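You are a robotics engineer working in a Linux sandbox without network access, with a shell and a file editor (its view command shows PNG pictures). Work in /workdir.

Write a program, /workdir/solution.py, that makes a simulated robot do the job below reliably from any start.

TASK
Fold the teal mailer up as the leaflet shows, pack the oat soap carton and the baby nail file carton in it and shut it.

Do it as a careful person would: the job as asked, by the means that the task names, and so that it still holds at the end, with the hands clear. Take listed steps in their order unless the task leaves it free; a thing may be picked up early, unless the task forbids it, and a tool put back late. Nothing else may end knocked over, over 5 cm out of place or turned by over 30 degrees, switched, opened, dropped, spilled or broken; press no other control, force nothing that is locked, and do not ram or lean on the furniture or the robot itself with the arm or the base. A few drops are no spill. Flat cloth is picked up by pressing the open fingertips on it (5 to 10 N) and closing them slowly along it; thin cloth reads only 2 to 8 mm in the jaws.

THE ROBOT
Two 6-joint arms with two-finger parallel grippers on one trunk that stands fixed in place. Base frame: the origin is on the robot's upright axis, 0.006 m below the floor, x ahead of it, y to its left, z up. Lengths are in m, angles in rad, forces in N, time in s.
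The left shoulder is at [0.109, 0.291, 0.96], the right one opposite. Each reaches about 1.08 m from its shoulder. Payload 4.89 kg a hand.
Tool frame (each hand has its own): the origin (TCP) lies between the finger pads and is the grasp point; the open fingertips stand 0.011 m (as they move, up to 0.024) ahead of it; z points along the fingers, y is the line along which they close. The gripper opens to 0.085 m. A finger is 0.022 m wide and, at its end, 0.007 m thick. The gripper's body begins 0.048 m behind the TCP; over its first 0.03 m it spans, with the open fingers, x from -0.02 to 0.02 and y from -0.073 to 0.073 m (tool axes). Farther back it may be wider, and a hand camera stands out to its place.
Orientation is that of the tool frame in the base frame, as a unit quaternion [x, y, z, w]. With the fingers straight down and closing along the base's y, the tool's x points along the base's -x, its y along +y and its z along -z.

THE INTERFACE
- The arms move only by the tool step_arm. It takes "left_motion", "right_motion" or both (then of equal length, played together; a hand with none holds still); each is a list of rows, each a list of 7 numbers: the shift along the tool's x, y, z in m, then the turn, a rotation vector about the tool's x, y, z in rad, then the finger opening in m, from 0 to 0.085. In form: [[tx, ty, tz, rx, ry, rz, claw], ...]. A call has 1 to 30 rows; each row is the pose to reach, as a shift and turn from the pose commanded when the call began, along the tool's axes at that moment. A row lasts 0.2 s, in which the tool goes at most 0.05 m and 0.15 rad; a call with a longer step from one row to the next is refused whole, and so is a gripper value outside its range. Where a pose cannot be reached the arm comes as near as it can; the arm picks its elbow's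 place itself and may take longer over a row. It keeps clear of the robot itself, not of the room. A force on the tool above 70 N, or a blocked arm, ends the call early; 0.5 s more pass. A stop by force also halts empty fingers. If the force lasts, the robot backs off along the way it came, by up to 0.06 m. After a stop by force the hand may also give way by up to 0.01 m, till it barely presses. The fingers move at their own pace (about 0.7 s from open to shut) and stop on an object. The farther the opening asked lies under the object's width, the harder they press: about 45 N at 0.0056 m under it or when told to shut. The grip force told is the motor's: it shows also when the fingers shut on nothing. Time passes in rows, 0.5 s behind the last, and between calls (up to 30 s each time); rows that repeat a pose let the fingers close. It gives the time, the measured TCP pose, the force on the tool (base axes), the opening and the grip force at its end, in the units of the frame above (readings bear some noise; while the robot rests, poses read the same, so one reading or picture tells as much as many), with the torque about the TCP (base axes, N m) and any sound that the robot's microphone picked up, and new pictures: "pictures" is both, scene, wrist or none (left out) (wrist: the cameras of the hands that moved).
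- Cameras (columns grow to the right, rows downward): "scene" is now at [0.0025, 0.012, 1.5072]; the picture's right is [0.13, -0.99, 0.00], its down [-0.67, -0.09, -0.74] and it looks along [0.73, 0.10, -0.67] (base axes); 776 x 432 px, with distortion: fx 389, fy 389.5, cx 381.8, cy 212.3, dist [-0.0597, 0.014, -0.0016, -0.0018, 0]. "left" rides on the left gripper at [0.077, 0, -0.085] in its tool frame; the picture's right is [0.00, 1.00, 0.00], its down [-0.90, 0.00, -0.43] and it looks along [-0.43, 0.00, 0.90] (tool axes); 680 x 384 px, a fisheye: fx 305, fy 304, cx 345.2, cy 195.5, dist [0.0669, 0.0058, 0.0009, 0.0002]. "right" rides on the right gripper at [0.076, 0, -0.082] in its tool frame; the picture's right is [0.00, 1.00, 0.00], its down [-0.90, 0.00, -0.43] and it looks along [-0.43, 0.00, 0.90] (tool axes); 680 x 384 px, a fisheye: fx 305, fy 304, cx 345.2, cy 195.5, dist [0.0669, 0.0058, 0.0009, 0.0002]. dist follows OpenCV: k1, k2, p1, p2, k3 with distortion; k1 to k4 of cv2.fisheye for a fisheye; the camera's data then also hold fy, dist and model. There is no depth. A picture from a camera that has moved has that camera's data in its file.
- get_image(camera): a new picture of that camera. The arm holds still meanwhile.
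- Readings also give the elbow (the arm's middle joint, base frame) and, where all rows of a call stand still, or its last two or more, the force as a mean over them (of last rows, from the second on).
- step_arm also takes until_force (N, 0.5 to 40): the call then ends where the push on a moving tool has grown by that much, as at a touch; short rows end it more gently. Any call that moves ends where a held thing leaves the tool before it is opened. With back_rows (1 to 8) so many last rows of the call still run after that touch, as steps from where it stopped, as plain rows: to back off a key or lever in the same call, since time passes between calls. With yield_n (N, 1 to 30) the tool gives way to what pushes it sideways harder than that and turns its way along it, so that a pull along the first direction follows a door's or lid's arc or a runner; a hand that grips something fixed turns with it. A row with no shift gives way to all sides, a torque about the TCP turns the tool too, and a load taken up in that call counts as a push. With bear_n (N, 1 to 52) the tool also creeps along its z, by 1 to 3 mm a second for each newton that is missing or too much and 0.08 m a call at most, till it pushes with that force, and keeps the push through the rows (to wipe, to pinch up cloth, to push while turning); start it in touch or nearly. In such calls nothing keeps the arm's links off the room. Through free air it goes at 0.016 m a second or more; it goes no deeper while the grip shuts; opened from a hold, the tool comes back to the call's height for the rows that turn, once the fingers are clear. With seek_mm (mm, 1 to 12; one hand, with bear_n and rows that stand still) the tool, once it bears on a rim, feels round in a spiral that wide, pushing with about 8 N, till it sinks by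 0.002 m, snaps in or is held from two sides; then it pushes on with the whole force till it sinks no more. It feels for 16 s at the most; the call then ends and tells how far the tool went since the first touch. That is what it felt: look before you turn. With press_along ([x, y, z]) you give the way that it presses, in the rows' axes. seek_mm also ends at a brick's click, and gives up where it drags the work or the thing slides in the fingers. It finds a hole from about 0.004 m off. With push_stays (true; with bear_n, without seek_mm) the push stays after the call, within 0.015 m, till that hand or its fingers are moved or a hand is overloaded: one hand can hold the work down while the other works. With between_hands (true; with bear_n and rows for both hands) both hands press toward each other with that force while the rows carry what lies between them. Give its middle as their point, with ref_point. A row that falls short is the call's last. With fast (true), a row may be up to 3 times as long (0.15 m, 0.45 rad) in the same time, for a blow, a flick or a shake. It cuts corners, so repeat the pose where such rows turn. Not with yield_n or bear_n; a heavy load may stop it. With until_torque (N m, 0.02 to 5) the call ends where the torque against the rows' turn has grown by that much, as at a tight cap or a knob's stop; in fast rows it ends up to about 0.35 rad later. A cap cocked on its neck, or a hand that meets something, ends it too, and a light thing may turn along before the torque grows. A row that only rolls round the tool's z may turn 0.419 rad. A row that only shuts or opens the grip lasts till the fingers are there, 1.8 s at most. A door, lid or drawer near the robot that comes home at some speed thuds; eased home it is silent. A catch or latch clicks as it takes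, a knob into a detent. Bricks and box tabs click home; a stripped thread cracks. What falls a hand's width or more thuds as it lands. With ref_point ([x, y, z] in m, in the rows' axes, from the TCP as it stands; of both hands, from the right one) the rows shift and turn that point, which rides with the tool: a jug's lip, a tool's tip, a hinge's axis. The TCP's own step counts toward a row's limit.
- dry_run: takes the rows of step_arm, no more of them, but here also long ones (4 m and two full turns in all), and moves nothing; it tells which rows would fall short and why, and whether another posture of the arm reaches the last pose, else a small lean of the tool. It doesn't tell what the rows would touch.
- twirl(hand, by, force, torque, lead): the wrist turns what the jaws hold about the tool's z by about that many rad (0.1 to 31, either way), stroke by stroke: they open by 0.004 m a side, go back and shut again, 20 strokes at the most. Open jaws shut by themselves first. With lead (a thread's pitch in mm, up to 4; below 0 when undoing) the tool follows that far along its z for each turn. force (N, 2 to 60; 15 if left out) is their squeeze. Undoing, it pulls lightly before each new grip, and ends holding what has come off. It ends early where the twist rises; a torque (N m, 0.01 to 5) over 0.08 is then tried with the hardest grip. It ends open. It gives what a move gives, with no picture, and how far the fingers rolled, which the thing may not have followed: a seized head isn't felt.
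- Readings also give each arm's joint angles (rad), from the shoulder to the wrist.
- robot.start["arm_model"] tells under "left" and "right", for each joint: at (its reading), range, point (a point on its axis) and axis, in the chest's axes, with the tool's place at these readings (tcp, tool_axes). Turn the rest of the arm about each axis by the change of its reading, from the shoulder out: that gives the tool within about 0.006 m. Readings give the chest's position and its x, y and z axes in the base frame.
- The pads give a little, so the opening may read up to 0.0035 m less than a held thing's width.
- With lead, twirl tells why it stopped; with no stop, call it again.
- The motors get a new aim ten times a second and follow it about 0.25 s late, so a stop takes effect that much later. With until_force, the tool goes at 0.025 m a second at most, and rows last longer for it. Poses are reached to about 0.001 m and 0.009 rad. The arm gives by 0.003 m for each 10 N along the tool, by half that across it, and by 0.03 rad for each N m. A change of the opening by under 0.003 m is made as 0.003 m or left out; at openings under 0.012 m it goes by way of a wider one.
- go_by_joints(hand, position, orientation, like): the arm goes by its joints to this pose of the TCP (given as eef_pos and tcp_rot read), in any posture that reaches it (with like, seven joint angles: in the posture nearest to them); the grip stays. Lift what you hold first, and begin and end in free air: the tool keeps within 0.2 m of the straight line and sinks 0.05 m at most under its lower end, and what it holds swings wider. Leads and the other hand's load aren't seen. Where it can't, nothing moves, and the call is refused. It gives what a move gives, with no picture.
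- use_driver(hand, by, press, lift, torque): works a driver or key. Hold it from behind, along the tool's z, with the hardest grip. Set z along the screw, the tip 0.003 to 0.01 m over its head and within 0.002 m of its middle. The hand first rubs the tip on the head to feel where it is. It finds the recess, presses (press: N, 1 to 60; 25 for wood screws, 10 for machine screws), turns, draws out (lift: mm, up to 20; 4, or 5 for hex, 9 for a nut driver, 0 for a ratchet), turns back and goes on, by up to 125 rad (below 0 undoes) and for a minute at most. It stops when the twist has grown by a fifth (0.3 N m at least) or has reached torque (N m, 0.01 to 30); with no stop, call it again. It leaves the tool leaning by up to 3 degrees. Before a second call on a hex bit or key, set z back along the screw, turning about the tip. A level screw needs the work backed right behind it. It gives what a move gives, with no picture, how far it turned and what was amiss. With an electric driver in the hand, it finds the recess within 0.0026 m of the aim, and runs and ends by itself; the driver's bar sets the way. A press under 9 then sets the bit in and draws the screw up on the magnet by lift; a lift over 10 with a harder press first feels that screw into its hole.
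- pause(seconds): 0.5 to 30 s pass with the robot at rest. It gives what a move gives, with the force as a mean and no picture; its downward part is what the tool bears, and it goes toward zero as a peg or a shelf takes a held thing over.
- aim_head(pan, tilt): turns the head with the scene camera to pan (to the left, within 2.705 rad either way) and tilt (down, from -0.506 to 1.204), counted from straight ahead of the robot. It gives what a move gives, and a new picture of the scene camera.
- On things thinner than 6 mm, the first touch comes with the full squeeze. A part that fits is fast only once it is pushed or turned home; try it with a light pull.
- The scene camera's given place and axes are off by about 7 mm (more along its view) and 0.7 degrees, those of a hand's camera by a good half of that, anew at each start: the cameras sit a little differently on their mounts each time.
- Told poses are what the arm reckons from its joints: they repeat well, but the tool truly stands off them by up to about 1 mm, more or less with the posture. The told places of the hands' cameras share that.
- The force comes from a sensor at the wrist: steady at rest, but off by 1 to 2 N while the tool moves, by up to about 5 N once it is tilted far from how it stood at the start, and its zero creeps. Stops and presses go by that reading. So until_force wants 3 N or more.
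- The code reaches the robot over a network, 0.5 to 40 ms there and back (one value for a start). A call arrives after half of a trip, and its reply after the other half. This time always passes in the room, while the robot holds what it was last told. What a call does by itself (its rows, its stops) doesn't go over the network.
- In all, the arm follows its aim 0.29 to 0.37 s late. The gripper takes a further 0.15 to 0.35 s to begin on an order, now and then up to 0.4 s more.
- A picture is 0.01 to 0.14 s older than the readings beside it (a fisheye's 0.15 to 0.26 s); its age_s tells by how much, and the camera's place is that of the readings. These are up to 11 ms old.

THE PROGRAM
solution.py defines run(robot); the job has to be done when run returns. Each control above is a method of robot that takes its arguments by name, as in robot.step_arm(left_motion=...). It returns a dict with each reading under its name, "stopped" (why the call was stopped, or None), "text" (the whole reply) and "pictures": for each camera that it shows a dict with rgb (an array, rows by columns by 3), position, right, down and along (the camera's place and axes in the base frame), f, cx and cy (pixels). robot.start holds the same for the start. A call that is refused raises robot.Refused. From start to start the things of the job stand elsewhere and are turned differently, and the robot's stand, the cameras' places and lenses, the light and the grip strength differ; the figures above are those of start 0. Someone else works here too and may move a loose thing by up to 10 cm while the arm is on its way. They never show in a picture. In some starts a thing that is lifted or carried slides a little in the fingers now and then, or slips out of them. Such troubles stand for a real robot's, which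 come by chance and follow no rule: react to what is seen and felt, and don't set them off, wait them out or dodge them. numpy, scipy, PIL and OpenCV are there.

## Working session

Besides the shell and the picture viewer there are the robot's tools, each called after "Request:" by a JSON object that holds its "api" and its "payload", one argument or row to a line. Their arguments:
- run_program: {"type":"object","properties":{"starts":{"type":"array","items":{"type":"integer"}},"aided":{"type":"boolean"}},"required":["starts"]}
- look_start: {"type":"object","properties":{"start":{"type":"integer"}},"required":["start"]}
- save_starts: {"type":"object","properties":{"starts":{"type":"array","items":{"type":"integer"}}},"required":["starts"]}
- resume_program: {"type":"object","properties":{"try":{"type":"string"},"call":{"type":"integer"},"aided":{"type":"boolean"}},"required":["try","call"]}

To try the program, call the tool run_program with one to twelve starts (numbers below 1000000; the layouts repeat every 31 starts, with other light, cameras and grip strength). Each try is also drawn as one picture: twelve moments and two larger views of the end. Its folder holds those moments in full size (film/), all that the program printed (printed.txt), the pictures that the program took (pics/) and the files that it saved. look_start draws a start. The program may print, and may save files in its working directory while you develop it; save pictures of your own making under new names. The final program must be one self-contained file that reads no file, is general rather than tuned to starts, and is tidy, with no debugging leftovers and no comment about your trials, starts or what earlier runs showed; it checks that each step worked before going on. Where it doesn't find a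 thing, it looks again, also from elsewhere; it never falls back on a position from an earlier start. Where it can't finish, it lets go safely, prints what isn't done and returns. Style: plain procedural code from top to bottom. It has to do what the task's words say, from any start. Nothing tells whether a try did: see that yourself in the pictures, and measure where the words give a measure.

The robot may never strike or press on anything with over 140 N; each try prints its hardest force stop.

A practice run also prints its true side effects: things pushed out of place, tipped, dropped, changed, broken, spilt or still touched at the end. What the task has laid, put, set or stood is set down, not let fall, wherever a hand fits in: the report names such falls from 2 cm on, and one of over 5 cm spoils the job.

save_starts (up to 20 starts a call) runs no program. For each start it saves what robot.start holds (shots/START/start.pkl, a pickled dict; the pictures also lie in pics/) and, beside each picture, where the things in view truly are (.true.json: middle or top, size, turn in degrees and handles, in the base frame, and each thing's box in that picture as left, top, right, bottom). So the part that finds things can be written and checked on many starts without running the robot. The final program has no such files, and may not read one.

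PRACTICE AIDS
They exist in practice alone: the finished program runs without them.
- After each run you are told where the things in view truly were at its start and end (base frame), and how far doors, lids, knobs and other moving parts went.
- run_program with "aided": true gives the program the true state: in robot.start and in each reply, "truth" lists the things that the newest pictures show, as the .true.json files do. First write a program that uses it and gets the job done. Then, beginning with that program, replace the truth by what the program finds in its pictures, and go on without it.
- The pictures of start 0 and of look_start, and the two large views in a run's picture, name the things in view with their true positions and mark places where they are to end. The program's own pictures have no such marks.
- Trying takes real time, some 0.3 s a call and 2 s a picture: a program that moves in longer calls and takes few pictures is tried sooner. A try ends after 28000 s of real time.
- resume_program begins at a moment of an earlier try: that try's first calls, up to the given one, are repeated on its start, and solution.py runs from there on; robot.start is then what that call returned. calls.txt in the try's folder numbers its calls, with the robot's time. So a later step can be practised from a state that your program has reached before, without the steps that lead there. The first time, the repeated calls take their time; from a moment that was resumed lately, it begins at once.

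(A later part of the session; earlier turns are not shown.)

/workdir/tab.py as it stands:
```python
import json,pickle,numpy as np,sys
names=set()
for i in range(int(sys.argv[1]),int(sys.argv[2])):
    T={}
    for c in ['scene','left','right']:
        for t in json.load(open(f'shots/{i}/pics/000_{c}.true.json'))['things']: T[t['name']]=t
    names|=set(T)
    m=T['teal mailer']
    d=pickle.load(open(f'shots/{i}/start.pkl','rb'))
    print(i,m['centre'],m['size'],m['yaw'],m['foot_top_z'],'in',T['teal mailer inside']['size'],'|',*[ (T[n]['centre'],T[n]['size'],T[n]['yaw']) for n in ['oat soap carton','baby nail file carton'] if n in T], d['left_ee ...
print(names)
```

```bash
cd /workdir && python3 tab.py 16 31 | cut -c1-210; cat > geo.py <<'E'
import json,pickle,numpy as np,sys,collections
acc=collections.defaultdict(list); ex={}
for i in range(31):
    T={}
    for c in ['scene','left','right']:
        for t in json.load(open(f'shots/{i}/pics/000_{c}.true.json'))['things']: T[t['name']]=t
    m=T['teal mailer']; c=np.array(m['centre']); a=np.radians(m['yaw'])
    if 'teal mailer right inner wall' in T and 'teal mailer left inner wall' in T:
        d=np.array(T['teal mailer right inner wall']['centre'])-T['teal mailer left inner wall']['centre']; a=np.arctan2(d[1],d[0])
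    R=np.array([[np.cos(a),np.sin(a),0],[-np.sin(a),np.cos(a),0],[0,0,1]])
    for n,t in T.items():
        ex[n]=t
        if 'pivot' in t:
            acc[n].append(np.r_[R@(t['centre']-c),R@(t['pivot']-c),R@t['axis']/1000,R@(t.get('handles',[c])[0]-c),t['now']/1000])
np.set_printoptions(precision=1,suppress=True,linewidth=200)
for n,v in sorted(acc.items()):
    v=np.array(v)*1000; print(n,len(v),v.mean(0),ex[n]['shut_open'],'sd',v.std(0)[[0,1,3,4,12]])
print([ (n,ex[n]) for n in ex if 'pivot' not in ex[n]])
E
python3 geo.py
```

```text
16 [0.673, 0.286, 0.746] [0.186, 0.113, 0.003] -51.0 [0.745, 0.748] in [0.142, 0.086] | ([0.878, -0.061, 0.759], [0.052, 0.077, 0.02], 145.0) ([0.8, -0.006, 0.758], [0.049, 0.092, 0.017], 145.0) [0.6317, 0.4657
17 [0.696, 0.079, 0.747] [0.186, 0.113, 0.003] -92.0 [0.745, 0.748] in [0.142, 0.086] | ([0.836, -0.267, 0.759], [0.053, 0.08, 0.02], 30.0) ([0.916, -0.221, 0.758], [0.046, 0.086, 0.017], 30.0) [0.6528, 0.3012,
18 [0.695, 0.365, 0.736] [0.186, 0.113, 0.003] -64.0 [0.734, 0.737] in [0.142, 0.086] | ([0.804, -0.039, 0.748], [0.052, 0.078, 0.02], 33.0) ([0.885, 0.013, 0.747], [0.045, 0.084, 0.019], 33.0) [0.4602, 0.3794,
19 [0.715, 0.195, 0.747] [0.186, 0.113, 0.003] -111.0 [0.745, 0.748] in [0.142, 0.086] | ([0.783, -0.15, 0.76], [0.049, 0.073, 0.022], -118.0) ([0.737, -0.237, 0.758], [0.043, 0.081, 0.018], -118.0) [0.6082, 0.
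20 [0.671, 0.029, 0.734] [0.186, 0.113, 0.003] -117.0 [0.732, 0.735] in [0.142, 0.086] | ([0.669, -0.31, 0.746], [0.054, 0.081, 0.02], -96.0) ([0.659, -0.402, 0.745], [0.042, 0.08, 0.017], -96.0) [0.6654, 0.159
21 [0.742, 0.099, 0.744] [0.186, 0.113, 0.003] -78.0 [0.742, 0.745] in [0.142, 0.086] | ([0.724, -0.206, 0.757], [0.048, 0.072, 0.022], -34.0) ([0.798, -0.257, 0.756], [0.043, 0.081, 0.019], -34.0) [0.6837, 0.2
22 [0.77, 0.117, 0.737] [0.186, 0.113, 0.003] -72.0 [0.736, 0.739] in [0.142, 0.086] | ([0.724, -0.279, 0.75], [0.053, 0.079, 0.022], -53.0) ([0.777, -0.35, 0.748], [0.042, 0.079, 0.017], -53.0) [0.7248, 0.2637
23 [0.719, 0.112, 0.741] [0.186, 0.113, 0.003] -72.0 [0.739, 0.742] in [0.142, 0.086] | ([0.893, -0.252, 0.754], [0.05, 0.075, 0.022], -103.0) ([0.873, -0.342, 0.752], [0.043, 0.082, 0.019], -103.0) [0.6195, 0.
24 [0.665, 0.049, 0.735] [0.186, 0.113, 0.003] -56.0 [0.733, 0.736] in [0.142, 0.086] | ([0.664, -0.276, 0.747], [0.053, 0.079, 0.02], -36.0) ([0.74, -0.332, 0.746], [0.047, 0.089, 0.019], -36.0) [0.5339, 0.170
25 [0.625, 0.153, 0.734] [0.186, 0.113, 0.003] -66.0 [0.733, 0.736] in [0.142, 0.086] | ([0.821, -0.18, 0.748], [0.05, 0.076, 0.023], -174.0) ([0.724, -0.19, 0.746], [0.043, 0.081, 0.018], -174.0) [0.5468, 0.30
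26 [0.789, 0.115, 0.733] [0.186, 0.113, 0.003] -43.0 [0.731, 0.734] in [0.142, 0.086] | ([0.848, -0.158, 0.746], [0.047, 0.07, 0.022], -69.0) ([0.885, -0.253, 0.744], [0.048, 0.09, 0.018], -69.0) [0.522, 0.2049
27 [0.792, 0.249, 0.749] [0.186, 0.113, 0.003] -49.0 [0.748, 0.751] in [0.142, 0.086] | ([1.019, -0.081, 0.763], [0.047, 0.07, 0.022], 109.0) ([0.989, 0.006, 0.761], [0.045, 0.084, 0.019], 109.0) [0.5904, 0.430
28 [0.737, 0.194, 0.739] [0.186, 0.113, 0.003] -114.0 [0.737, 0.74] in [0.142, 0.086] | ([0.891, -0.16, 0.753], [0.049, 0.073, 0.022], -2.0) ([0.984, -0.164, 0.751], [0.045, 0.085, 0.019], -2.0) [0.6059, 0.3513
29 [0.656, 0.2, 0.746] [0.186, 0.113, 0.003] -66.0 [0.745, 0.748] in [0.142, 0.086] | ([0.791, -0.163, 0.759], [0.05, 0.075, 0.019], -43.0) ([0.857, -0.225, 0.758], [0.047, 0.089, 0.017], -43.0) [0.6861, 0.2999
30 [0.729, 0.426, 0.733] [0.186, 0.113, 0.003] -107.0 [0.732, 0.735] in [0.142, 0.086] | ([0.897, 0.058, 0.746], [0.047, 0.071, 0.021], 140.0) ([0.827, 0.117, 0.744], [0.046, 0.086, 0.017], 140.0) [0.4586, 0.37
{'teal mailer front wall', 'teal mailer left wall top', 'gift tray', 'teal mailer tuck flap', 'teal mailer right back ear', 'teal mailer lid', 'teal mailer back wall', 'teal mailer right wall top', 'teal mailer
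teal mailer back wall 24 [-0.1 88.2  0.  -0.  56.5  0.   1.   0.   0.   0.   0.   0.   0. ] [90.0, 0.0] sd [0.5 0.4 0.3 0.4 0. ]
teal mailer front wall 31 [  0.  -87.6   0.   -0.2 -56.5   0.   -1.    0.    0.    0.    0.    0.    0. ] [90.0, 0.0] sd [0.5 0.4 0.4 0.3 0. ]
teal mailer left back ear 27 [-114.9   86.7    0.   -89.9   89.     0.     0.     1.     0.  -134.3   82.8    0.     0. ] [90.0, 0.0] sd [0.5 0.6 0.4 0.4 0. ]
teal mailer left front ear 31 [-115.1  -86.5    0.   -90.   -88.6    0.     0.     1.     0.  -134.5  -82.6    0.     0. ] [90.0, 0.0] sd [0.5 0.5 0.6 0.5 0. ]
teal mailer left inner wall 30 [-194.2    0.1    0.  -163.2    0.1    0.    -0.     1.     0.  -217.5    0.1    0.     0. ] [90.0, 0.0] sd [0.3 0.7 0.4 0.6 0. ]
teal mailer left lid wing 16 [-105.1  174.7    0.   -81.9  172.6    0.    -0.     1.     0.  -128.   186.1    0.     0. ] [90.0, 0.0] sd [0.7 0.6 0.7 0.4 0. ]
teal mailer left outer wall 30 [-125.1    0.1    0.   -93.4    0.1    0.    -0.     1.     0.     0.     0.     0.     0. ] [90.0, 0.0] sd [0.3 0.6 0.3 0.6 0. ]
teal mailer left wall top 30 [-159.9    0.2    0.  -156.3    0.1    0.    -0.     1.     0.     0.     0.     0.     0. ] [90.0, 0.0] sd [0.4 0.6 0.4 0.7 0. ]
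teal mailer lid 14 [  0.1 174.5   0.    0.2 119.5   0.    1.   -0.    0.    0.    0.    0.    0. ] [90.0, 0.0] sd [0.6 0.3 0.6 0.4 0. ]
teal mailer right back ear 13 [114.9  86.5   0.   89.7  88.8   0.   -0.   -1.    0.  134.3  82.5   0.    0. ] [90.0, 0.0] sd [0.5 0.5 0.4 0.4 0. ]
teal mailer right front ear 26 [114.8 -86.6   0.   89.7 -88.8   0.   -0.   -1.    0.  134.2 -82.8   0.    0. ] [90.0, 0.0] sd [0.5 0.4 0.4 0.5 0. ]
teal mailer right inner wall 18 [194.    0.1   0.  162.9   0.    0.    0.   -1.    0.  217.2   0.1   0.    0. ] [90.0, 0.0] sd [0.4 0.5 0.4 0.5 0. ]
teal mailer right lid wing 4 [104.8 175.    0.   81.5 173.3   0.    0.   -1.    0.  127.4 186.4   0.    0. ] [90.0, 0.0] sd [0.2 0.4 0.3 0.3 0. ]
teal mailer right outer wall 24 [124.9   0.    0.   93.2  -0.    0.   -0.   -1.    0.    0.    0.    0.    0. ] [90.0, 0.0] sd [0.3 0.6 0.4 0.5 0. ]
teal mailer right wall top 17 [159.7  -0.    0.  156.2   0.    0.    0.   -1.    0.    0.    0.    0.    0. ] [90.0, 0.0] sd [0.4 0.6 0.4 0.7 0. ]
teal mailer tuck flap 2 [ -1.1 256.9   0.   -0.8 229.4   0.    1.    0.    0.   -0.5 277.2   0.    0. ] [90.0, 0.0] sd [0.3 0.4 0.1 0.2 0. ]
[('teal mailer', {'name': 'teal mailer', 'centre': [0.729, 0.426, 0.733], 'size': [0.186, 0.113, 0.003], 'yaw': -107.0, 'tilt': 0, 'foot_top_z': [0.732, 0.735], 'box': [547, 186, 639, 269]}), ('oat soap carton', {'name': 'oat soap carton', 'centre': [0.897, 0.058, 0.746], 'size': [0.047, 0.071, 0.021], 'yaw': 140.0, 'tilt': 0, 'foot_top_z': [0.735, 0.756], 'box': [375, 295, 423, 336]}), ('teal mailer inside', {'name': 'teal mailer inside', 'top': [0.733, 0.425, 0.735], 'size': [0.142, 0.086], 'yaw': -107.0}), ('baby nail file carton', {'name': 'baby nail file carton', 'centre': [0.827, 0.117, 0.744], 'size': [0.046, 0.086, 0.017],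 'yaw': 140.0, 'tilt': 0, 'foot_top_z': [0.735, 0.752], 'box': [407, 262, 451, 309]}), ('gift tray', {'name': 'gift tray', 'centre': [0.862, 0.087, 0.736], 'size': [0.209, 0.139, 0.01], 'yaw': 140.0, 'tilt': 0, 'foot_top_z': [0.732, 0.741], 'box': [350, 241, 456, 344]})]
```

```bash
cd /workdir && mkdir -p dev && cat > dev/cam.py <<'E'
import numpy as np, cv2
def cam_K(p): return np.array([[p['f'],0,p['cx']],[0,p.get('fy',p['f']),p['cy']],[0,0,1.]])
def cam_R(p): return np.array([p['right'],p['down'],p['along']],float)
def project(p,P):
    P=np.asarray(P,float); c=(P.reshape(-1,3)-p['position'])@cam_R(p).T
    d=np.asarray(p['dist'],float)
    if p['model']=='fisheye':
        r=np.hypot(c[:,0],c[:,1])+1e-12; t=np.arctan2(r,c[:,2]); t2=t*t
        s=t*(1+t2*(d[0]+t2*(d[1]+t2*(d[2]+t2*d[3]))))/r; x,y=c[:,0]*s,c[:,1]*s
    else:
        x,y=c[:,0]/c[:,2],c[:,1]/c[:,2]; r2=x*x+y*y; k=1+r2*(d[0]+r2*(d[1]+r2*d[4]))
        x,y=x*k+2*d[2]*x*y+d[3]*(r2+2*x*x), y*k+d[2]*(r2+2*y*y)+2*d[3]*x*y
    return np.stack([x*p['f']+p['cx'],y*p['fy']+p['cy']],-1).reshape(P.shape[:-1]+(2,))
def rays(p,uv):
    uv=np.asarray(uv,float).reshape(-1,1,2); d=np.asarray(p['dist'],float)
    n=cv2.fisheye.undistortPoints(uv,cam_K(p),d) if p['model']=='fisheye' else cv2.undistortPoints(uv,cam_K(p),d)
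    n=np.c_[n.reshape(-1,2),np.ones(len(uv))]@cam_R(p)
    return n/np.linalg.norm(n,axis=1)[:,None]
def on_plane(p,uv,z):
    r=rays(p,uv); o=np.asarray(p['position']); return o+r*((z-o[2])/r[:,2])[:,None]
def load(f):
    import json
    p=json.load(open(f[:-4]+'.json')); p['rgb']=cv2.imread(f)[:,:,::-1].copy(); return p
E
python3 -c "
import sys; sys.path.insert(0,'dev')
from cam import *
p=load('shots/0/pics/000_scene.png')
print(on_plane(p,[[264,149],[385,146],[72,266],[527,249],[465,102],[130,110]],0.746))
"
cat > solution.py <<'E'
import numpy as np, os, sys
from scipy.spatial.transform import Rotation as Ro
def run(robot):
    print(os.getcwd(), os.listdir('.'), sys.version)
    print([a for a in dir(robot) if not a.startswith('_')])
    S=robot.start
    cur={h:(np.array(S[h+'_eef_pos']),Ro.from_quat(S[h+'_tcp_rot'])) for h in('left','right')}
    def go(h,p,R,g,**k):
        p0,R0=cur[h]; d=R0.inv().apply(np.array(p)-p0); rv=(R0.inv()*R).as_rotvec()
        n=int(max(np.linalg.norm(d)/.04,np.linalg.norm(rv)/.13))+1
        rows=[list(d*i/n)+list(rv*i/n)+[g] for i in range(1,n+1)]
        r=robot.step_arm(**{h+'_motion':rows+[rows[-1]]*2},**k)
        cur[h]=(np.array(r[h+'_eef_pos']),Ro.from_quat(r[h+'_tcp_rot']))
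        print(r['text']); return r
    D=Ro.from_quat([0,1,0,0])
    T=lambda a:Ro.from_euler('y',-a,degrees=True)*D
    go('left',[0.75,0.30,0.95],T(-15),.085,pictures='wrist')
    go('left',[0.80,0.30,0.86],T(-20),.085,pictures='wrist')
    go('left',[0.95,0.24,0.86],T(-20),.085,pictures='wrist')
    go('left',[1.03,0.33,1.0],T(42),.085,pictures='both')
    go('left',[1.10,0.40,1.03],T(42),.085,pictures='wrist')
    go('left',[1.10,0.27,1.03],T(42),.085,pictures='wrist')
    go('left',[1.08,0.27,0.94],T(42),.085,pictures='wrist')
    go('left',[1.08,0.40,0.94],T(42),.085,pictures='wrist')
E
```

```text
[[ 1.10011505  0.58234633  0.746     ]
 [ 1.17559514  0.15953349  0.746     ]
 [ 0.51411088  0.88966886  0.746     ]
 [ 0.73598195 -0.27751635  0.746     ]
 [ 1.56058086 -0.13327507  0.746     ]
 [ 1.31358779  1.25581746  0.746     ]]
```

```bash
cd /workdir && sed -i 's/1.10,0.40/1.10,0.45/; s/1.10,0.27/1.11,0.30/; s/1.08,0.27/1.09,0.30/; s/1.08,0.40/1.07,0.45/; s/1.03,0.33/1.03,0.37/' solution.py
```

```text
(no output)
```

Request:
{"api": "run_program", "payload": {
  "starts": [0],
  "aided": true
}}

```text
start 0: the program ran to its end; ended at 16 s after 8 calls; force stops 0; side effects: none; picture: runs/003_start0/film.png
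truly, at the start (base frame, m): teal mailer middle [0.777, 0.3, 0.748], turned -110.0 degrees; oat soap carton middle [0.978, 0.012, 0.76], turned -155.0 degrees; teal mailer inside top [0.781, 0.298, 0.749], turned -110.0 degrees; baby nail file carton middle [0.887, -0.03, 0.759], turned -155.0 degrees; teal mailer left front ear middle [0.736, 0.438, 0.748], turned to -0.0 degrees (shut 90.0, open 0.0); teal mailer front wall middle [0.695, 0.33, 0.748], turned to -0.0 degrees (shut 90.0, open 0.0); teal mailer left outer wall middle [0.821, 0.417, 0.748], turned to 0.0 degrees (shut 90.0, open 0.0); teal mailer left wall top middle [0.833, 0.45, 0.748], turned to -0.0 degrees (shut 90.0, open 0.0); teal mailer left inner wall middle [0.845, 0.482, 0.748], turned to -0.0 degrees (shut 90.0, open 0.0); teal mailer right inner wall middle [0.71, 0.118, 0.748], turned to -0.0 degrees (shut 90.0, open 0.0); teal mailer right front ear middle [0.656, 0.222, 0.748], turned to -0.0 degrees (shut 90.0, open 0.0); teal mailer right wall top middle [0.722, 0.15, 0.748], turned to -0.0 degrees (shut 90.0, open 0.0)
truly, at the end (base frame, m): teal mailer middle [0.777, 0.3, 0.748], turned -110.0 degrees; oat soap carton middle [0.978, 0.012, 0.76], turned -155.0 degrees; teal mailer inside top [0.781, 0.298, 0.749], turned -110.0 degrees; baby nail file carton middle [0.887, -0.03, 0.759], turned -155.0 degrees; leaflet middle [1.212, 0.387, 0.879], turned -73.0 degrees; teal mailer left lid wing middle [0.978, 0.338, 0.748], turned to 0.0 degrees (shut 90.0, open 0.0); teal mailer left back ear middle [0.898, 0.377, 0.748], turned to 0.0 degrees (shut 90.0, open 0.0); teal mailer left inner wall middle [0.845, 0.482, 0.748], turned to -0.0 degrees (shut 90.0, open 0.0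); teal mailer left wall top middle [0.833, 0.45, 0.748], turned to -0.0 degrees (shut 90.0, open 0.0); teal mailer tuck flap middle [1.018, 0.21, 0.748], turned to -0.0 degrees (shut 90.0, open 0.0); teal mailer lid middle [0.941, 0.239, 0.748], turned to -0.0 degrees (shut 90.0, open 0.0); teal mailer left outer wall middle [0.821, 0.417, 0.748], turned to 0.0 degrees (shut 90.0, open 0.0); teal mailer back wall middle [0.86, 0.269, 0.748], turned to -0.0 degrees (shut 90.0, open 0.0); teal mailer left front ear middle [0.736, 0.438, 0.748], turned to -0.0 degrees (shut 90.0, open 0.0); teal mailer right lid wing middle [0.905, 0.14, 0.748], turned to 0.0 degrees (shut 90.0, open 0.0); teal mailer right inner wall middle [0.71, 0.118, 0.748], turned to -0.0 degrees (shut 90.0, open 0.0)
truly, parts that move: teal mailer left front ear turns from 90 (shut) to 0 (open) degrees: -0 at the start, -0 to -0 on the way, -0 at the end; teal mailer front wall turns from 90 (shut) to 0 (open) degrees: -0 at the start, -0 to -0 on the way, -0 at the end; teal mailer left outer wall turns from 90 (shut) to 0 (open) degrees: 0 at the start, 0 to 0 on the way, 0 at the end; teal mailer left wall top turns from 90 (shut) to 0 (open) degrees: -0 at the start, -0 to -0 on the way, -0 at the end; teal mailer left inner wall turns from 90 (shut) to 0 (open) degrees: -0 at the start, -0 to -0 on the way, -0 at the end; teal mailer right inner wall turns from 90 (shut) to 0 (open) degrees: -0 at the start, -0 to -0 on the way, -0 at the end; teal mailer right front ear turns from 90 (shut) to 0 (open) degrees: -0 at the start, -0 to -0 on the way, -0 at the end; teal mailer right wall top turns from 90 (shut) to 0 (open) degrees: -0 at the start, -0 to -0 on the way, -0 at the end
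eft_joint angles: [-0.115, 1.335, 0.0, 0.021, 2.086, 1.494, -0.087]
left_elbow: [0.471, 0.4608, 1.059]
left hand out of reach, approached as far as the arm can: row 2 (row 2: joint 3 at its end (1 is at the shoulder); short by 0.013 m and 0.0 rad)
right_eef_pos: [0.5473, -0.1201, 1.0459]
right_tcp_rot: [0.0, 1.0, 0.0, 0.0]
right_force: [-0.7, 0.4, 0.1]
right_torque: [-0.1, -0.08, 0.01]
right_finger_gap: 0.0852
right_finger_force: 0.0
right_joint angles: [0.316, 0.178, 0.0, 1.625, 1.803, 1.571, 0.314]
right_elbow: [0.1291, -0.3901, 1.3779]
left joints allow a turn about the tool's z of: [2.967, -3.142]
chest position: [0.0, -0.0001, 0.9601]
chest axes: [[1.0, -0.0002, 0.0], [0.0002, 1.0, 0.0], [0.0, 0.0, 1.0]]
head pan, tilt: [0.134, 0.74]
time_s: 13.8
left_eef_pos: [1.0905, 0.2999, 0.9404]
left_tcp_rot: [0.001, 0.934, 0.0, 0.358]
left_force: [0.4, 0.1, -1.8]
left_mean force: [0.83, 0.17, -1.69]
left_torque: [0.02, -0.1, 0.0]
left_finger_gap: 0.0852
left_finger_force: 0.1
left_joint angles: [-0.016, 1.246, 0.0, 0.433, 2.41, 1.559, -0.014]
left_elbow: [0.4629, 0.4192, 1.0959]
right_eef_pos: [0.5472, -0.1198, 1.0459]
right_tcp_rot: [0.0, 1.0, 0.0, 0.0]
right_force: [-0.8, 1.1, 0.1]
right_mean force: [-0.69, 0.74, 0.2]
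right_torque: [-0.18, -0.11, 0.01]
right_finger_gap: 0.0852
right_finger_force: 0.1
right_joint angles: [0.316, 0.178, 0.0, 1.625, 1.803, 1.571, 0.314]
right_elbow: [0.1291, -0.3901, 1.3779]
left joints allow a turn about the tool's z of: [2.967, -2.967]
chest position: [0.0, 0.0, 0.9601]
chest axes: [[1.0, 0.0, 0.0], [0.0, 1.0, 0.0], [0.0, 0.0, 1.0]]
head pan, tilt: [0.134, 0.74]
time_s: 15.7
left_eef_pos: [1.07, 0.4503, 0.9396]
left_tcp_rot: [-0.001, 0.933, -0.003, 0.359]
left_force: [0.5, 0.1, -1.8]
left_mean force: [0.95, 0.22, -2.02]
left_torque: [0.02, -0.09, 0.01]
left_finger_gap: 0.0852
left_finger_force: 0.1
left_joint angles: [-0.195, 1.119, 0.0, 0.693, 2.536, 1.436, -0.141]
left_elbow: [0.436, 0.487, 1.1461]
right_eef_pos: [0.5473, -0.1197, 1.0459]
right_tcp_rot: [-0.001, 1.0, 0.0, 0.0]
right_force: [0.1, 0.7, 0.4]
right_mean force: [-0.25, 1.01, 0.36]
right_torque: [-0.1, 0.03, 0.01]
right_finger_gap: 0.0852
right_finger_force: 0.1
right_joint angles: [0.316, 0.178, 0.0, 1.625, 1.803, 1.571, 0.314]
right_elbow: [0.1291, -0.3901, 1.3779]
left joints allow a turn about the tool's z of: [2.793, -3.142]
chest position: [0.0, 0.0, 0.9601]
chest axes: [[1.0, 0.0001, 0.0], [-0.0001, 1.0, 0.0], [0.0, 0.0, 1.0]]
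head pan, tilt: [0.134, 0.74]
```

```bash
cd /workdir && ls -R runs/003_start0; head -32 runs/003_start0/printed.txt; cut -c1-300 runs/003_start0/calls.txt
```

```text
runs/003_start0:
calls.txt
film
film.png
pics
printed.txt
solution.py

runs/003_start0/film:
00_0s.png
01_0s.png
02_6s.png
03_6s.png
04_6s.png
05_9s.png
06_9s.png
07_16s.png
08_16s.png
09_16s.png
10_16s.png
11_16s.png

runs/003_start0/pics:
000_left.json
000_left.png
000_right.json
000_right.png
000_scene.json
000_scene.png
001_left.json
001_left.png
002_left.json
002_left.png
003_left.json
003_left.png
005_left.json
005_left.png
005_scene.json
005_scene.png
006_left.json
006_left.png
007_left.json
007_left.png
008_left.json
008_left.png
009_left.json
009_left.png
/workdir/runs/003_start0 ['.link', 'solution.py', 'printed.txt', 'pics'] 3.13.15 (main, Aug  5 2026, 12:25:43) [GCC 15.3.0]
['Refused', 'start']
time_s: 2.5
left_eef_pos: [0.7491, 0.2996, 0.9496]
left_tcp_rot: [0.0, 0.991, 0.0, -0.132]
left_force: [-0.1, -0.2, -0.6]
left_mean force: [0.17, -0.2, -0.17]
left_torque: [-0.02, 0.01, -0.01]
left_finger_gap: 0.0852
left_finger_force: 0.1
left_joint angles: [-0.017, 0.688, 0.0, 1.086, 1.508, 1.576, -0.017]
left_elbow: [0.3298, 0.418, 1.288]
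right_eef_pos: [0.5473, -0.1198, 1.046]
right_tcp_rot: [0.0, 1.0, 0.0, 0.0]
right_force: [0.2, 0.0, -0.3]
right_mean force: [0.19, 0.17, -0.06]
right_torque: [-0.01, 0.05, 0.01]
right_finger_gap: 0.0852
right_finger_force: 0.1
right_joint angles: [0.316, 0.178, 0.0, 1.625, 1.803, 1.571, 0.314]
right_elbow: [0.1291, -0.3901, 1.3779]
left joints allow a turn about the tool's z of: [2.967, -2.967]
chest position: [0.0, 0.0, 0.9601]
chest axes: [[1.0, -0.0001, 0.0], [0.0001, 1.0, 0.0], [0.0, 0.0, 1.0]]
head pan, tilt: [0.134, 0.74]
time_s: 4.3
left_eef_pos: [0.801, 0.3, 0.8601]
left_tcp_rot: [0.0, 0.985, -0.001, -0.172]
left_force: [-0.5, 0.5, 0.1]
left_mean force: [-0.37, 0.4, -0.11]
left_torque: [-0.13, -0.08, 0.03]
left_finger_gap: 0.0852
1 2.5 s step_arm
2 4.3 s step_arm
3 6.0 s step_arm
4 9.0 s step_arm
5 10.7 s step_arm
6 11.8 s step_arm
7 13.8 s step_arm
8 15.7 s step_arm
```

```bash
cd /workdir && cat > mont.py <<'E'
import sys,cv2,numpy as np
# mont.py out cols scale files... ; wrist pictures are turned upright with suffix :r ; crop with :x0,y0,x1,y1
out,cols,sc=sys.argv[1],int(sys.argv[2]),float(sys.argv[3]); ims=[]
for f in sys.argv[4:]:
    f,*o=f.split(':'); im=cv2.imread(f)
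    for k in o:
        if k=='r': im=im[::-1,::-1]
        else: a=list(map(int,k.split(','))); im=im[a[1]:a[3],a[0]:a[2]]
    im=cv2.resize(im,None,fx=sc,fy=sc,interpolation=cv2.INTER_CUBIC if sc>1 else cv2.INTER_AREA)
    cv2.putText(im,f.split('/')[-1][:-4],(4,16),0,.55,(0,255,255),2); ims.append(im)
H=max(i.shape[0] for i in ims);W=max(i.shape[1] for i in ims)
ims=[cv2.copyMakeBorder(i,0,H-i.shape[0],0,W-i.shape[1],0) for i in ims]
while len(ims)%cols: ims.append(np.zeros_like(ims[0]))
cv2.imwrite(out,np.vstack([np.hstack(ims[i:i+cols]) for i in range(0,len(ims),cols)]))
E
P=runs/003_start0/pics; python3 mont.py a.png 2 1.2 $P/001_left.png:r $P/002_left.png:r $P/003_left.png:r $P/005_left.png:r  $P/006_left.png:r $P/007_left.png:r $P/008_left.png:r $P/009_left.png:r
```

```text
(no output)
```

View /workdir/a.png

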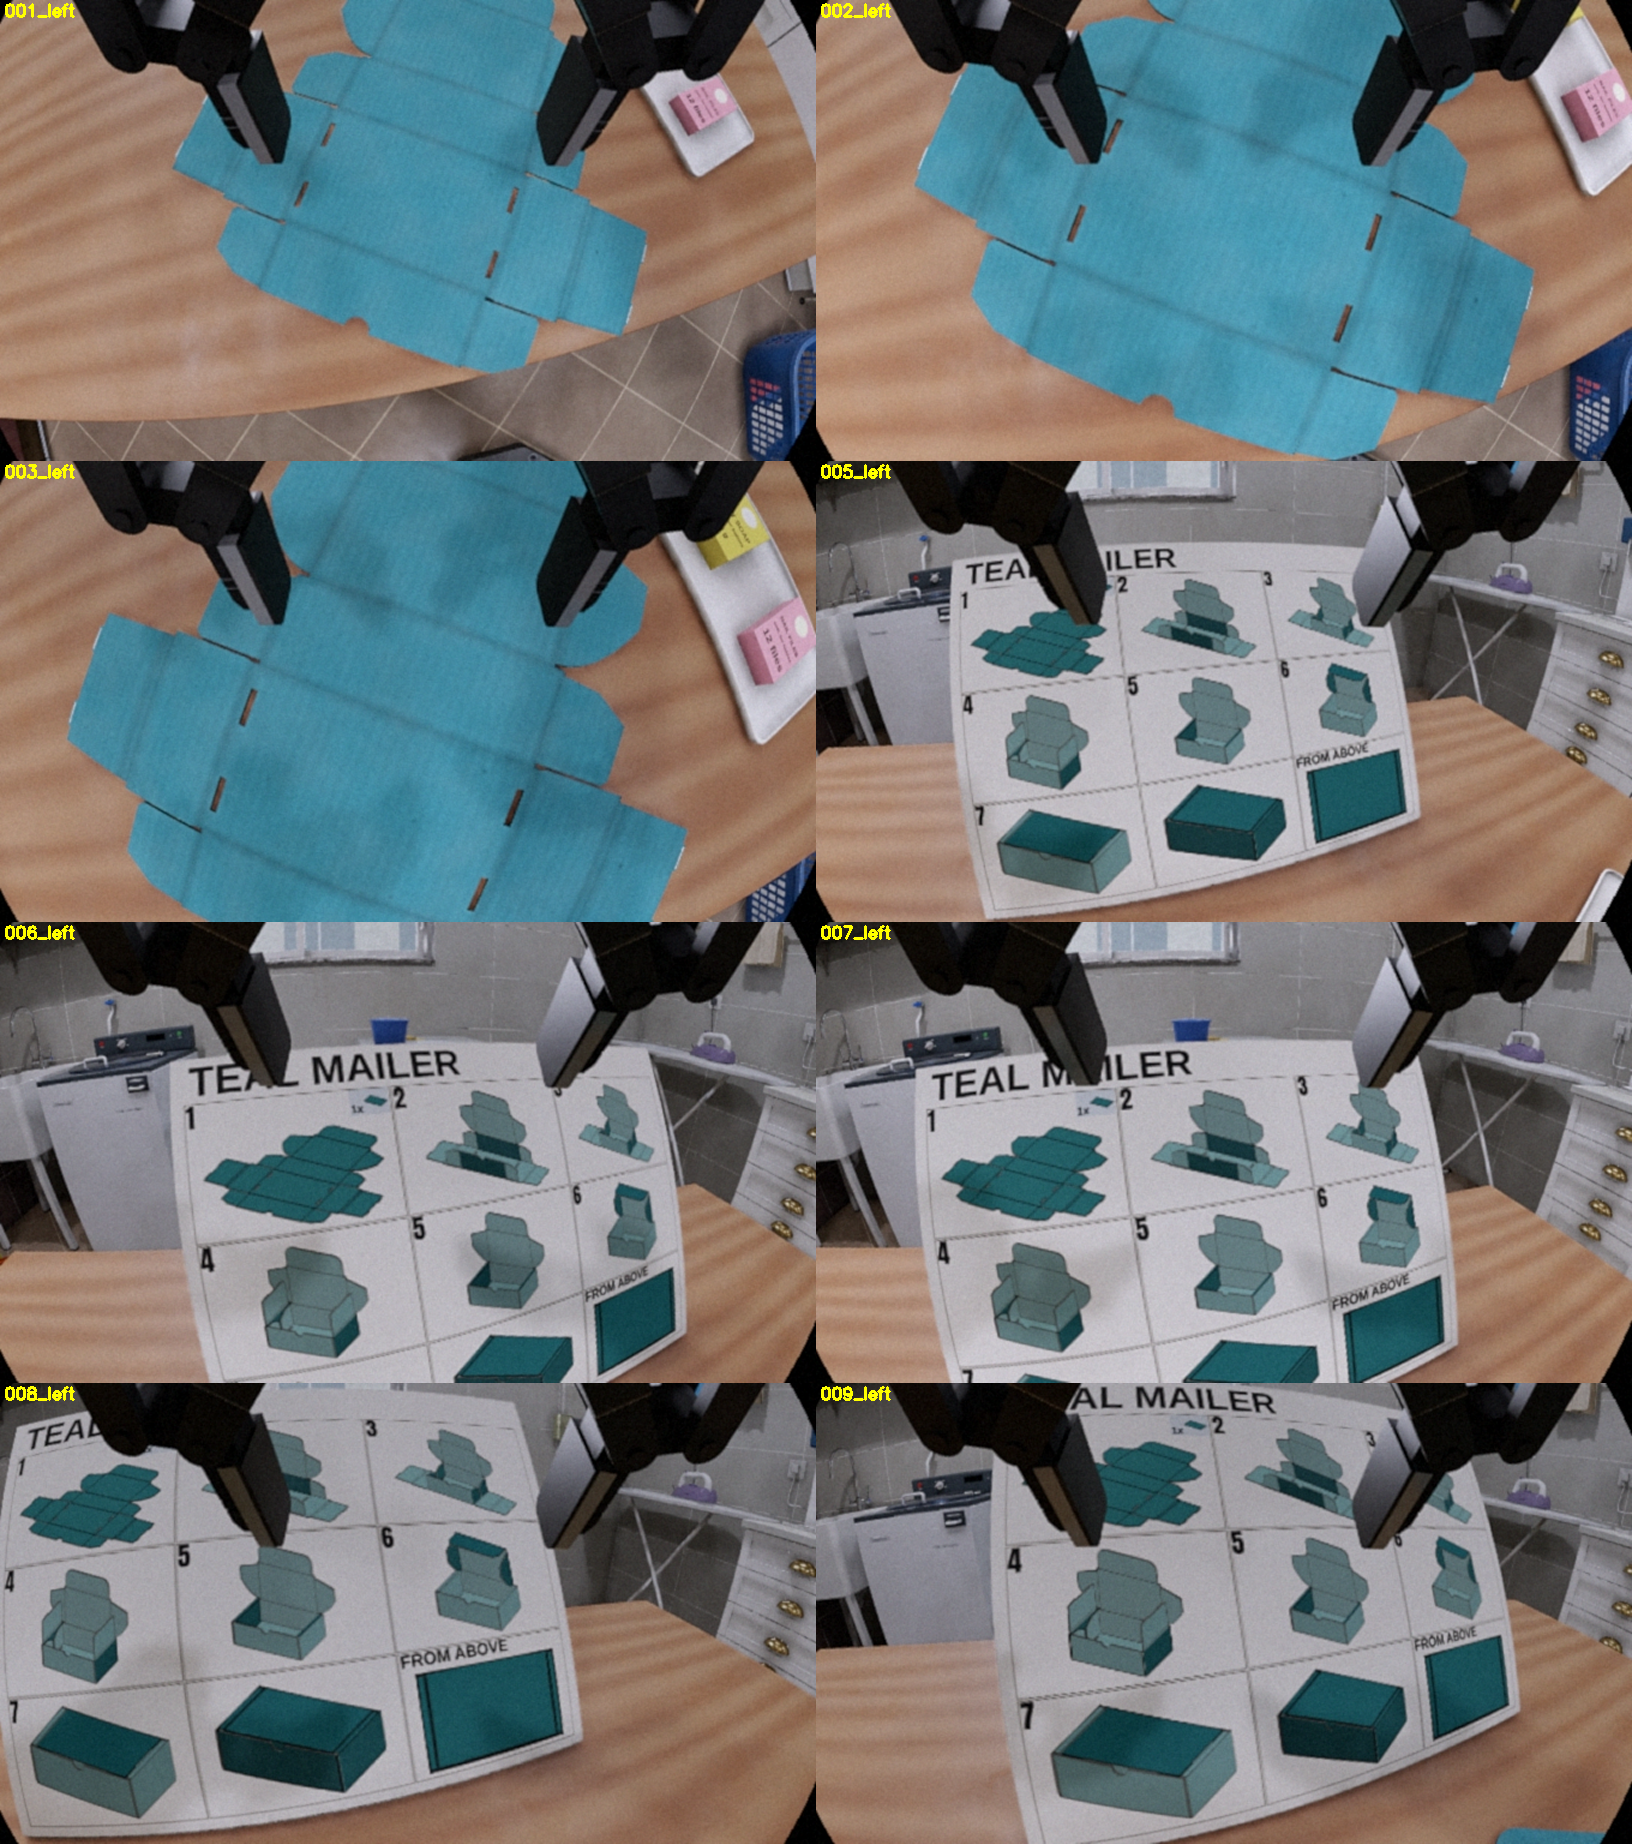

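View /workdir/runs/003_start0/film.png

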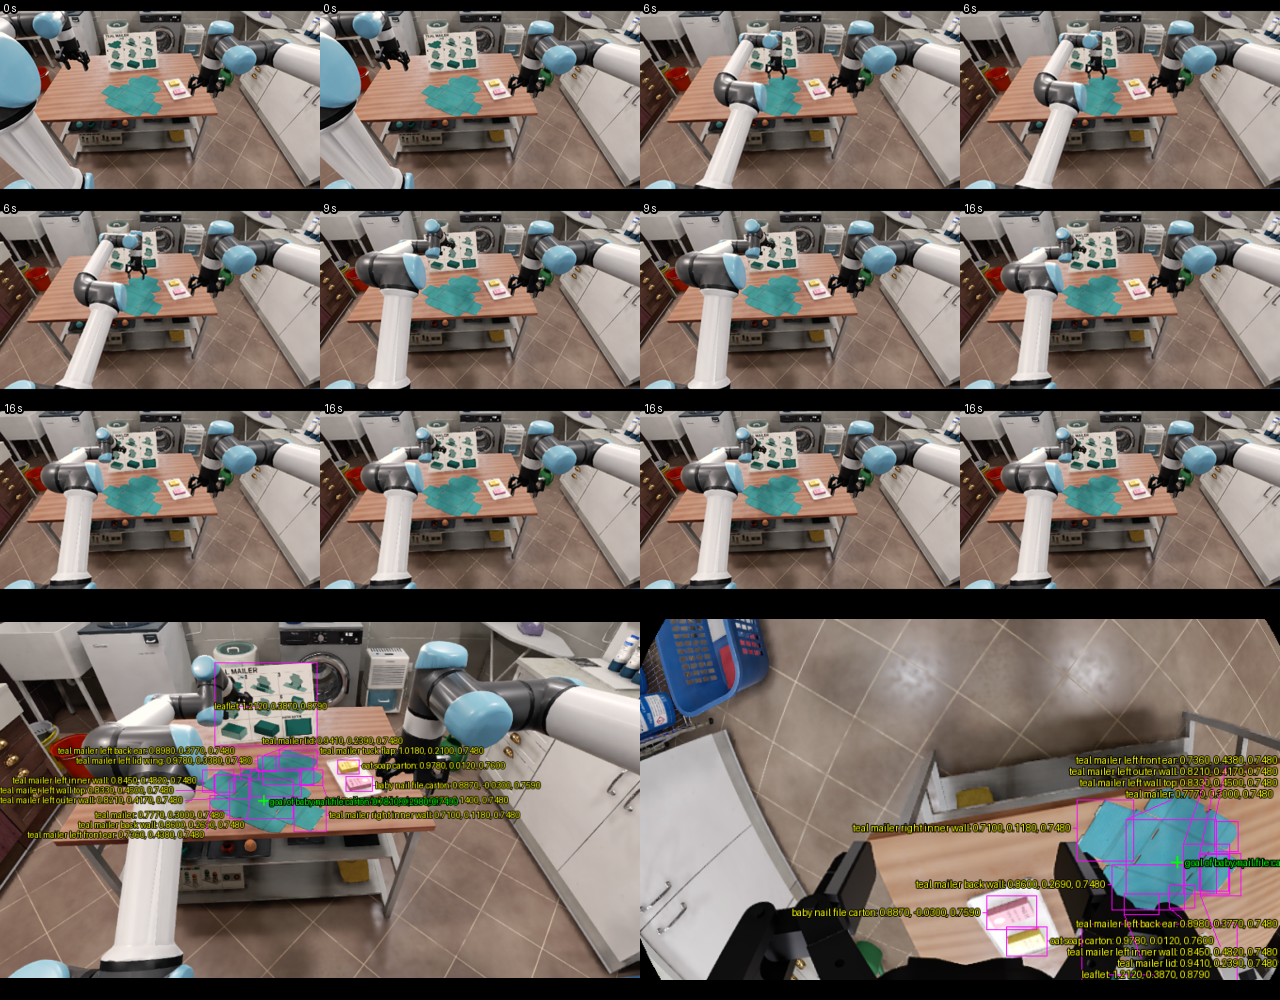

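```bash
cd /workdir
cat > dev/lib.py <<'E'
import numpy as np
from scipy.spatial.transform import Rotation as Ro, Slerp
np.set_printoptions(precision=1,suppress=True,linewidth=200)
L,R='left','right'
class S: pass
def unit(v): v=np.asarray(v,float); return v/np.linalg.norm(v)
def init(robot):
    S.robot=robot; S.r=robot.start; S.cmd={}; S.gap={}; S.n=0; S.T={}
    for h in (L,R): S.cmd[h]=meas(h); S.gap[h]=float(np.clip(S.r[h+'_finger_gap'],0,.085)); S.gap[h]*=S.gap[h]>.001
    note(S.r)
def note(r):
    S.r=r; S.new=[]
    for t in (r.get('truth') or []):
        if isinstance(t,dict): S.T[t['name']]=t; S.new.append(t['name'])
def meas(h): return np.array(S.r[h+'_eef_pos']),Ro.from_quat(S.r[h+'_tcp_rot'])
def setM(c,yaw): S.o=np.array(c,float); S.M=Ro.from_euler('z',yaw,degrees=True)
def tip_ahead(g):
    a=np.arcsin((g/2-.0051)/.0572); return .024-.0572*(1-np.cos(a))*.935
def ori(z,x):
    z=unit(z); x=np.asarray(x,float); x=unit(x-z*(x@z)); return Ro.from_matrix(np.c_[x,np.cross(z,x),z])
def rot(ax,a): return Ro.from_euler(ax,a,degrees=True)
def P(p,Rm,g=0,at=(0,0,0)):
    """pose: tool point `at` (mm, from the middle between the finger ends) at p (mm, M frame)"""
    Rw=S.M*Rm; return (S.o+S.M.apply(np.array(p)/1000)-Rw.apply(np.array(at)/1000+[0,0,tip_ahead(g/1000)]),Rw,g/1000)
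def where(h,at=(0,0,0),cmd=False):
    p,Rw=S.cmd[h] if cmd else meas(h)
    return S.M.inv().apply(p+Rw.apply(np.array(at)/1000+[0,0,tip_ahead(max(0,S.r[h+'_finger_gap']))])-S.o)*1000
def force(h): return S.M.inv().apply(S.r.get(h+'_mean force',S.r[h+'_force']))
def angles(): return ' '.join(f"{''.join(w[0] for w in n.split()[2:])}={S.T[n]['now']:.0f}" for n in sorted(set(S.new)) if 'now' in S.T[n])
def report(tag=''):
    r=S.r; ex=[l for l in r['text'].split('\n') if l.split(':')[0] not in r or 'sound' in l or 'hear' in l]
    m=''
    if 'teal mailer' in S.new:
        t=S.T['teal mailer']; m=f"M{S.M.inv().apply(t['centre']-S.o)*1000} {t['yaw']} {t['tilt']}"
    print(S.n,tag,*[f"{h[0]}{where(h)} F{force(h)} g{r[h+'_finger_gap']*1000:.1f}" for h in (L,R)],r['stopped'] or '',*ex,angles(),m,flush=True)
def move(left=None,right=None,step=40,turn=.13,hold=0,tag='',**kw):
    W={h:(w if isinstance(w,list) else [w]) for h,w in ((L,left),(R,right)) if w is not None}
    n=max(map(len,W.values())); path={h:[] for h in W}; last={h:S.cmd[h]+(S.gap[h],) for h in W}
    for i in range(n):
        nx={h:W[h][min(i,len(W[h])-1)] for h in W}
        k=max(int(np.ceil(max(np.linalg.norm(nx[h][0]-last[h][0])*1000/step,(last[h][1].inv()*nx[h][1]).magnitude()/turn,1e-6))) for h in W)
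        for h in W:
            a,b=last[h],nx[h]; rv=(a[1].inv()*b[1]).as_rotvec()
            ta=a[0]+a[1].apply([0,0,.024]); tb=b[0]+b[1].apply([0,0,.024])
            for j in range(1,k+1):
                Rj=a[1]*Ro.from_rotvec(rv*j/k); path[h].append((ta+(tb-ta)*j/k-Rj.apply([0,0,.024]),Rj,b[2]))
        last=nx
    for h in W: path[h]+=[path[h][-1]]*hold
    N=len(path[h]); pics=kw.pop('pictures',None)
    for i in range(0,N,30):
        a={}
        for h in W:
            p0,R0=S.cmd[h]; a[h+'_motion']=[[*map(float,R0.inv().apply(p-p0)),*map(float,(R0.inv()*Rr).as_rotvec()),float(g)] for p,Rr,g in path[h][i:i+30]]
        if pics and (i+30>=N or 'until_force' in kw): a['pictures']=pics
        note(S.robot.step_arm(**a,**kw)); S.n+=1
        odd=S.r['stopped'] or 'bear_n' in kw or 'out of reach' in S.r['text']
        for h in W:
            e=path[h][i:i+30][-1]; S.gap[h]=e[2]; S.cmd[h]=meas(h) if odd else e[:2]
        if S.r['stopped']: break
    report(tag); return S.r
def shift(h,d,g=None):
    p,Rw=S.cmd[h]; return (p+S.M.apply(np.array(d)/1000),Rw,S.gap[h] if g is None else g/1000)
def look(c='scene',tag=''):
    r=S.robot.get_image(camera=c); S.n+=1; old=S.r; note(r); S.r={**old,**r}; print(S.n,tag,angles(),flush=True); return r['pictures'][c]
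E
cat > solution.py <<'E'
import sys; sys.path.insert(0,'/workdir/dev')
from lib import *
def run(robot):
    init(robot); print(type(robot.start['truth']),len(robot.start['truth']),str(robot.start['truth'])[:300])
    setM([0.696,0.079,0.745],-92)
    D=ori([0,0,-1],[0,-1,0])
    RL=rot('y',-35)*D; RR=rot('y',25)*D
    move(P([-60,35,30],RL),P([45,-140,30],RR),hold=3)
    move(P([-60,35,10],RL),P([45,-140,10],RR),hold=3,pictures='both')
    r=move(None,P([45,-140,-10],RR),step=2,until_force=4); print(r['text'])
    move(None,shift(R,[0,0,0]),hold=3)
    for i in range(5): move(None,shift(R,[0,0,.5]),hold=3); print(where(R,cmd=True))
    move(P([-60,35,-10],RL),step=2,until_force=4)
    for i in range(5): move(shift(L,[0,0,-1]),hold=3); print(where(L,cmd=True))
    look('scene'); print(S.r.keys())
E
```

```text
(no output)
```

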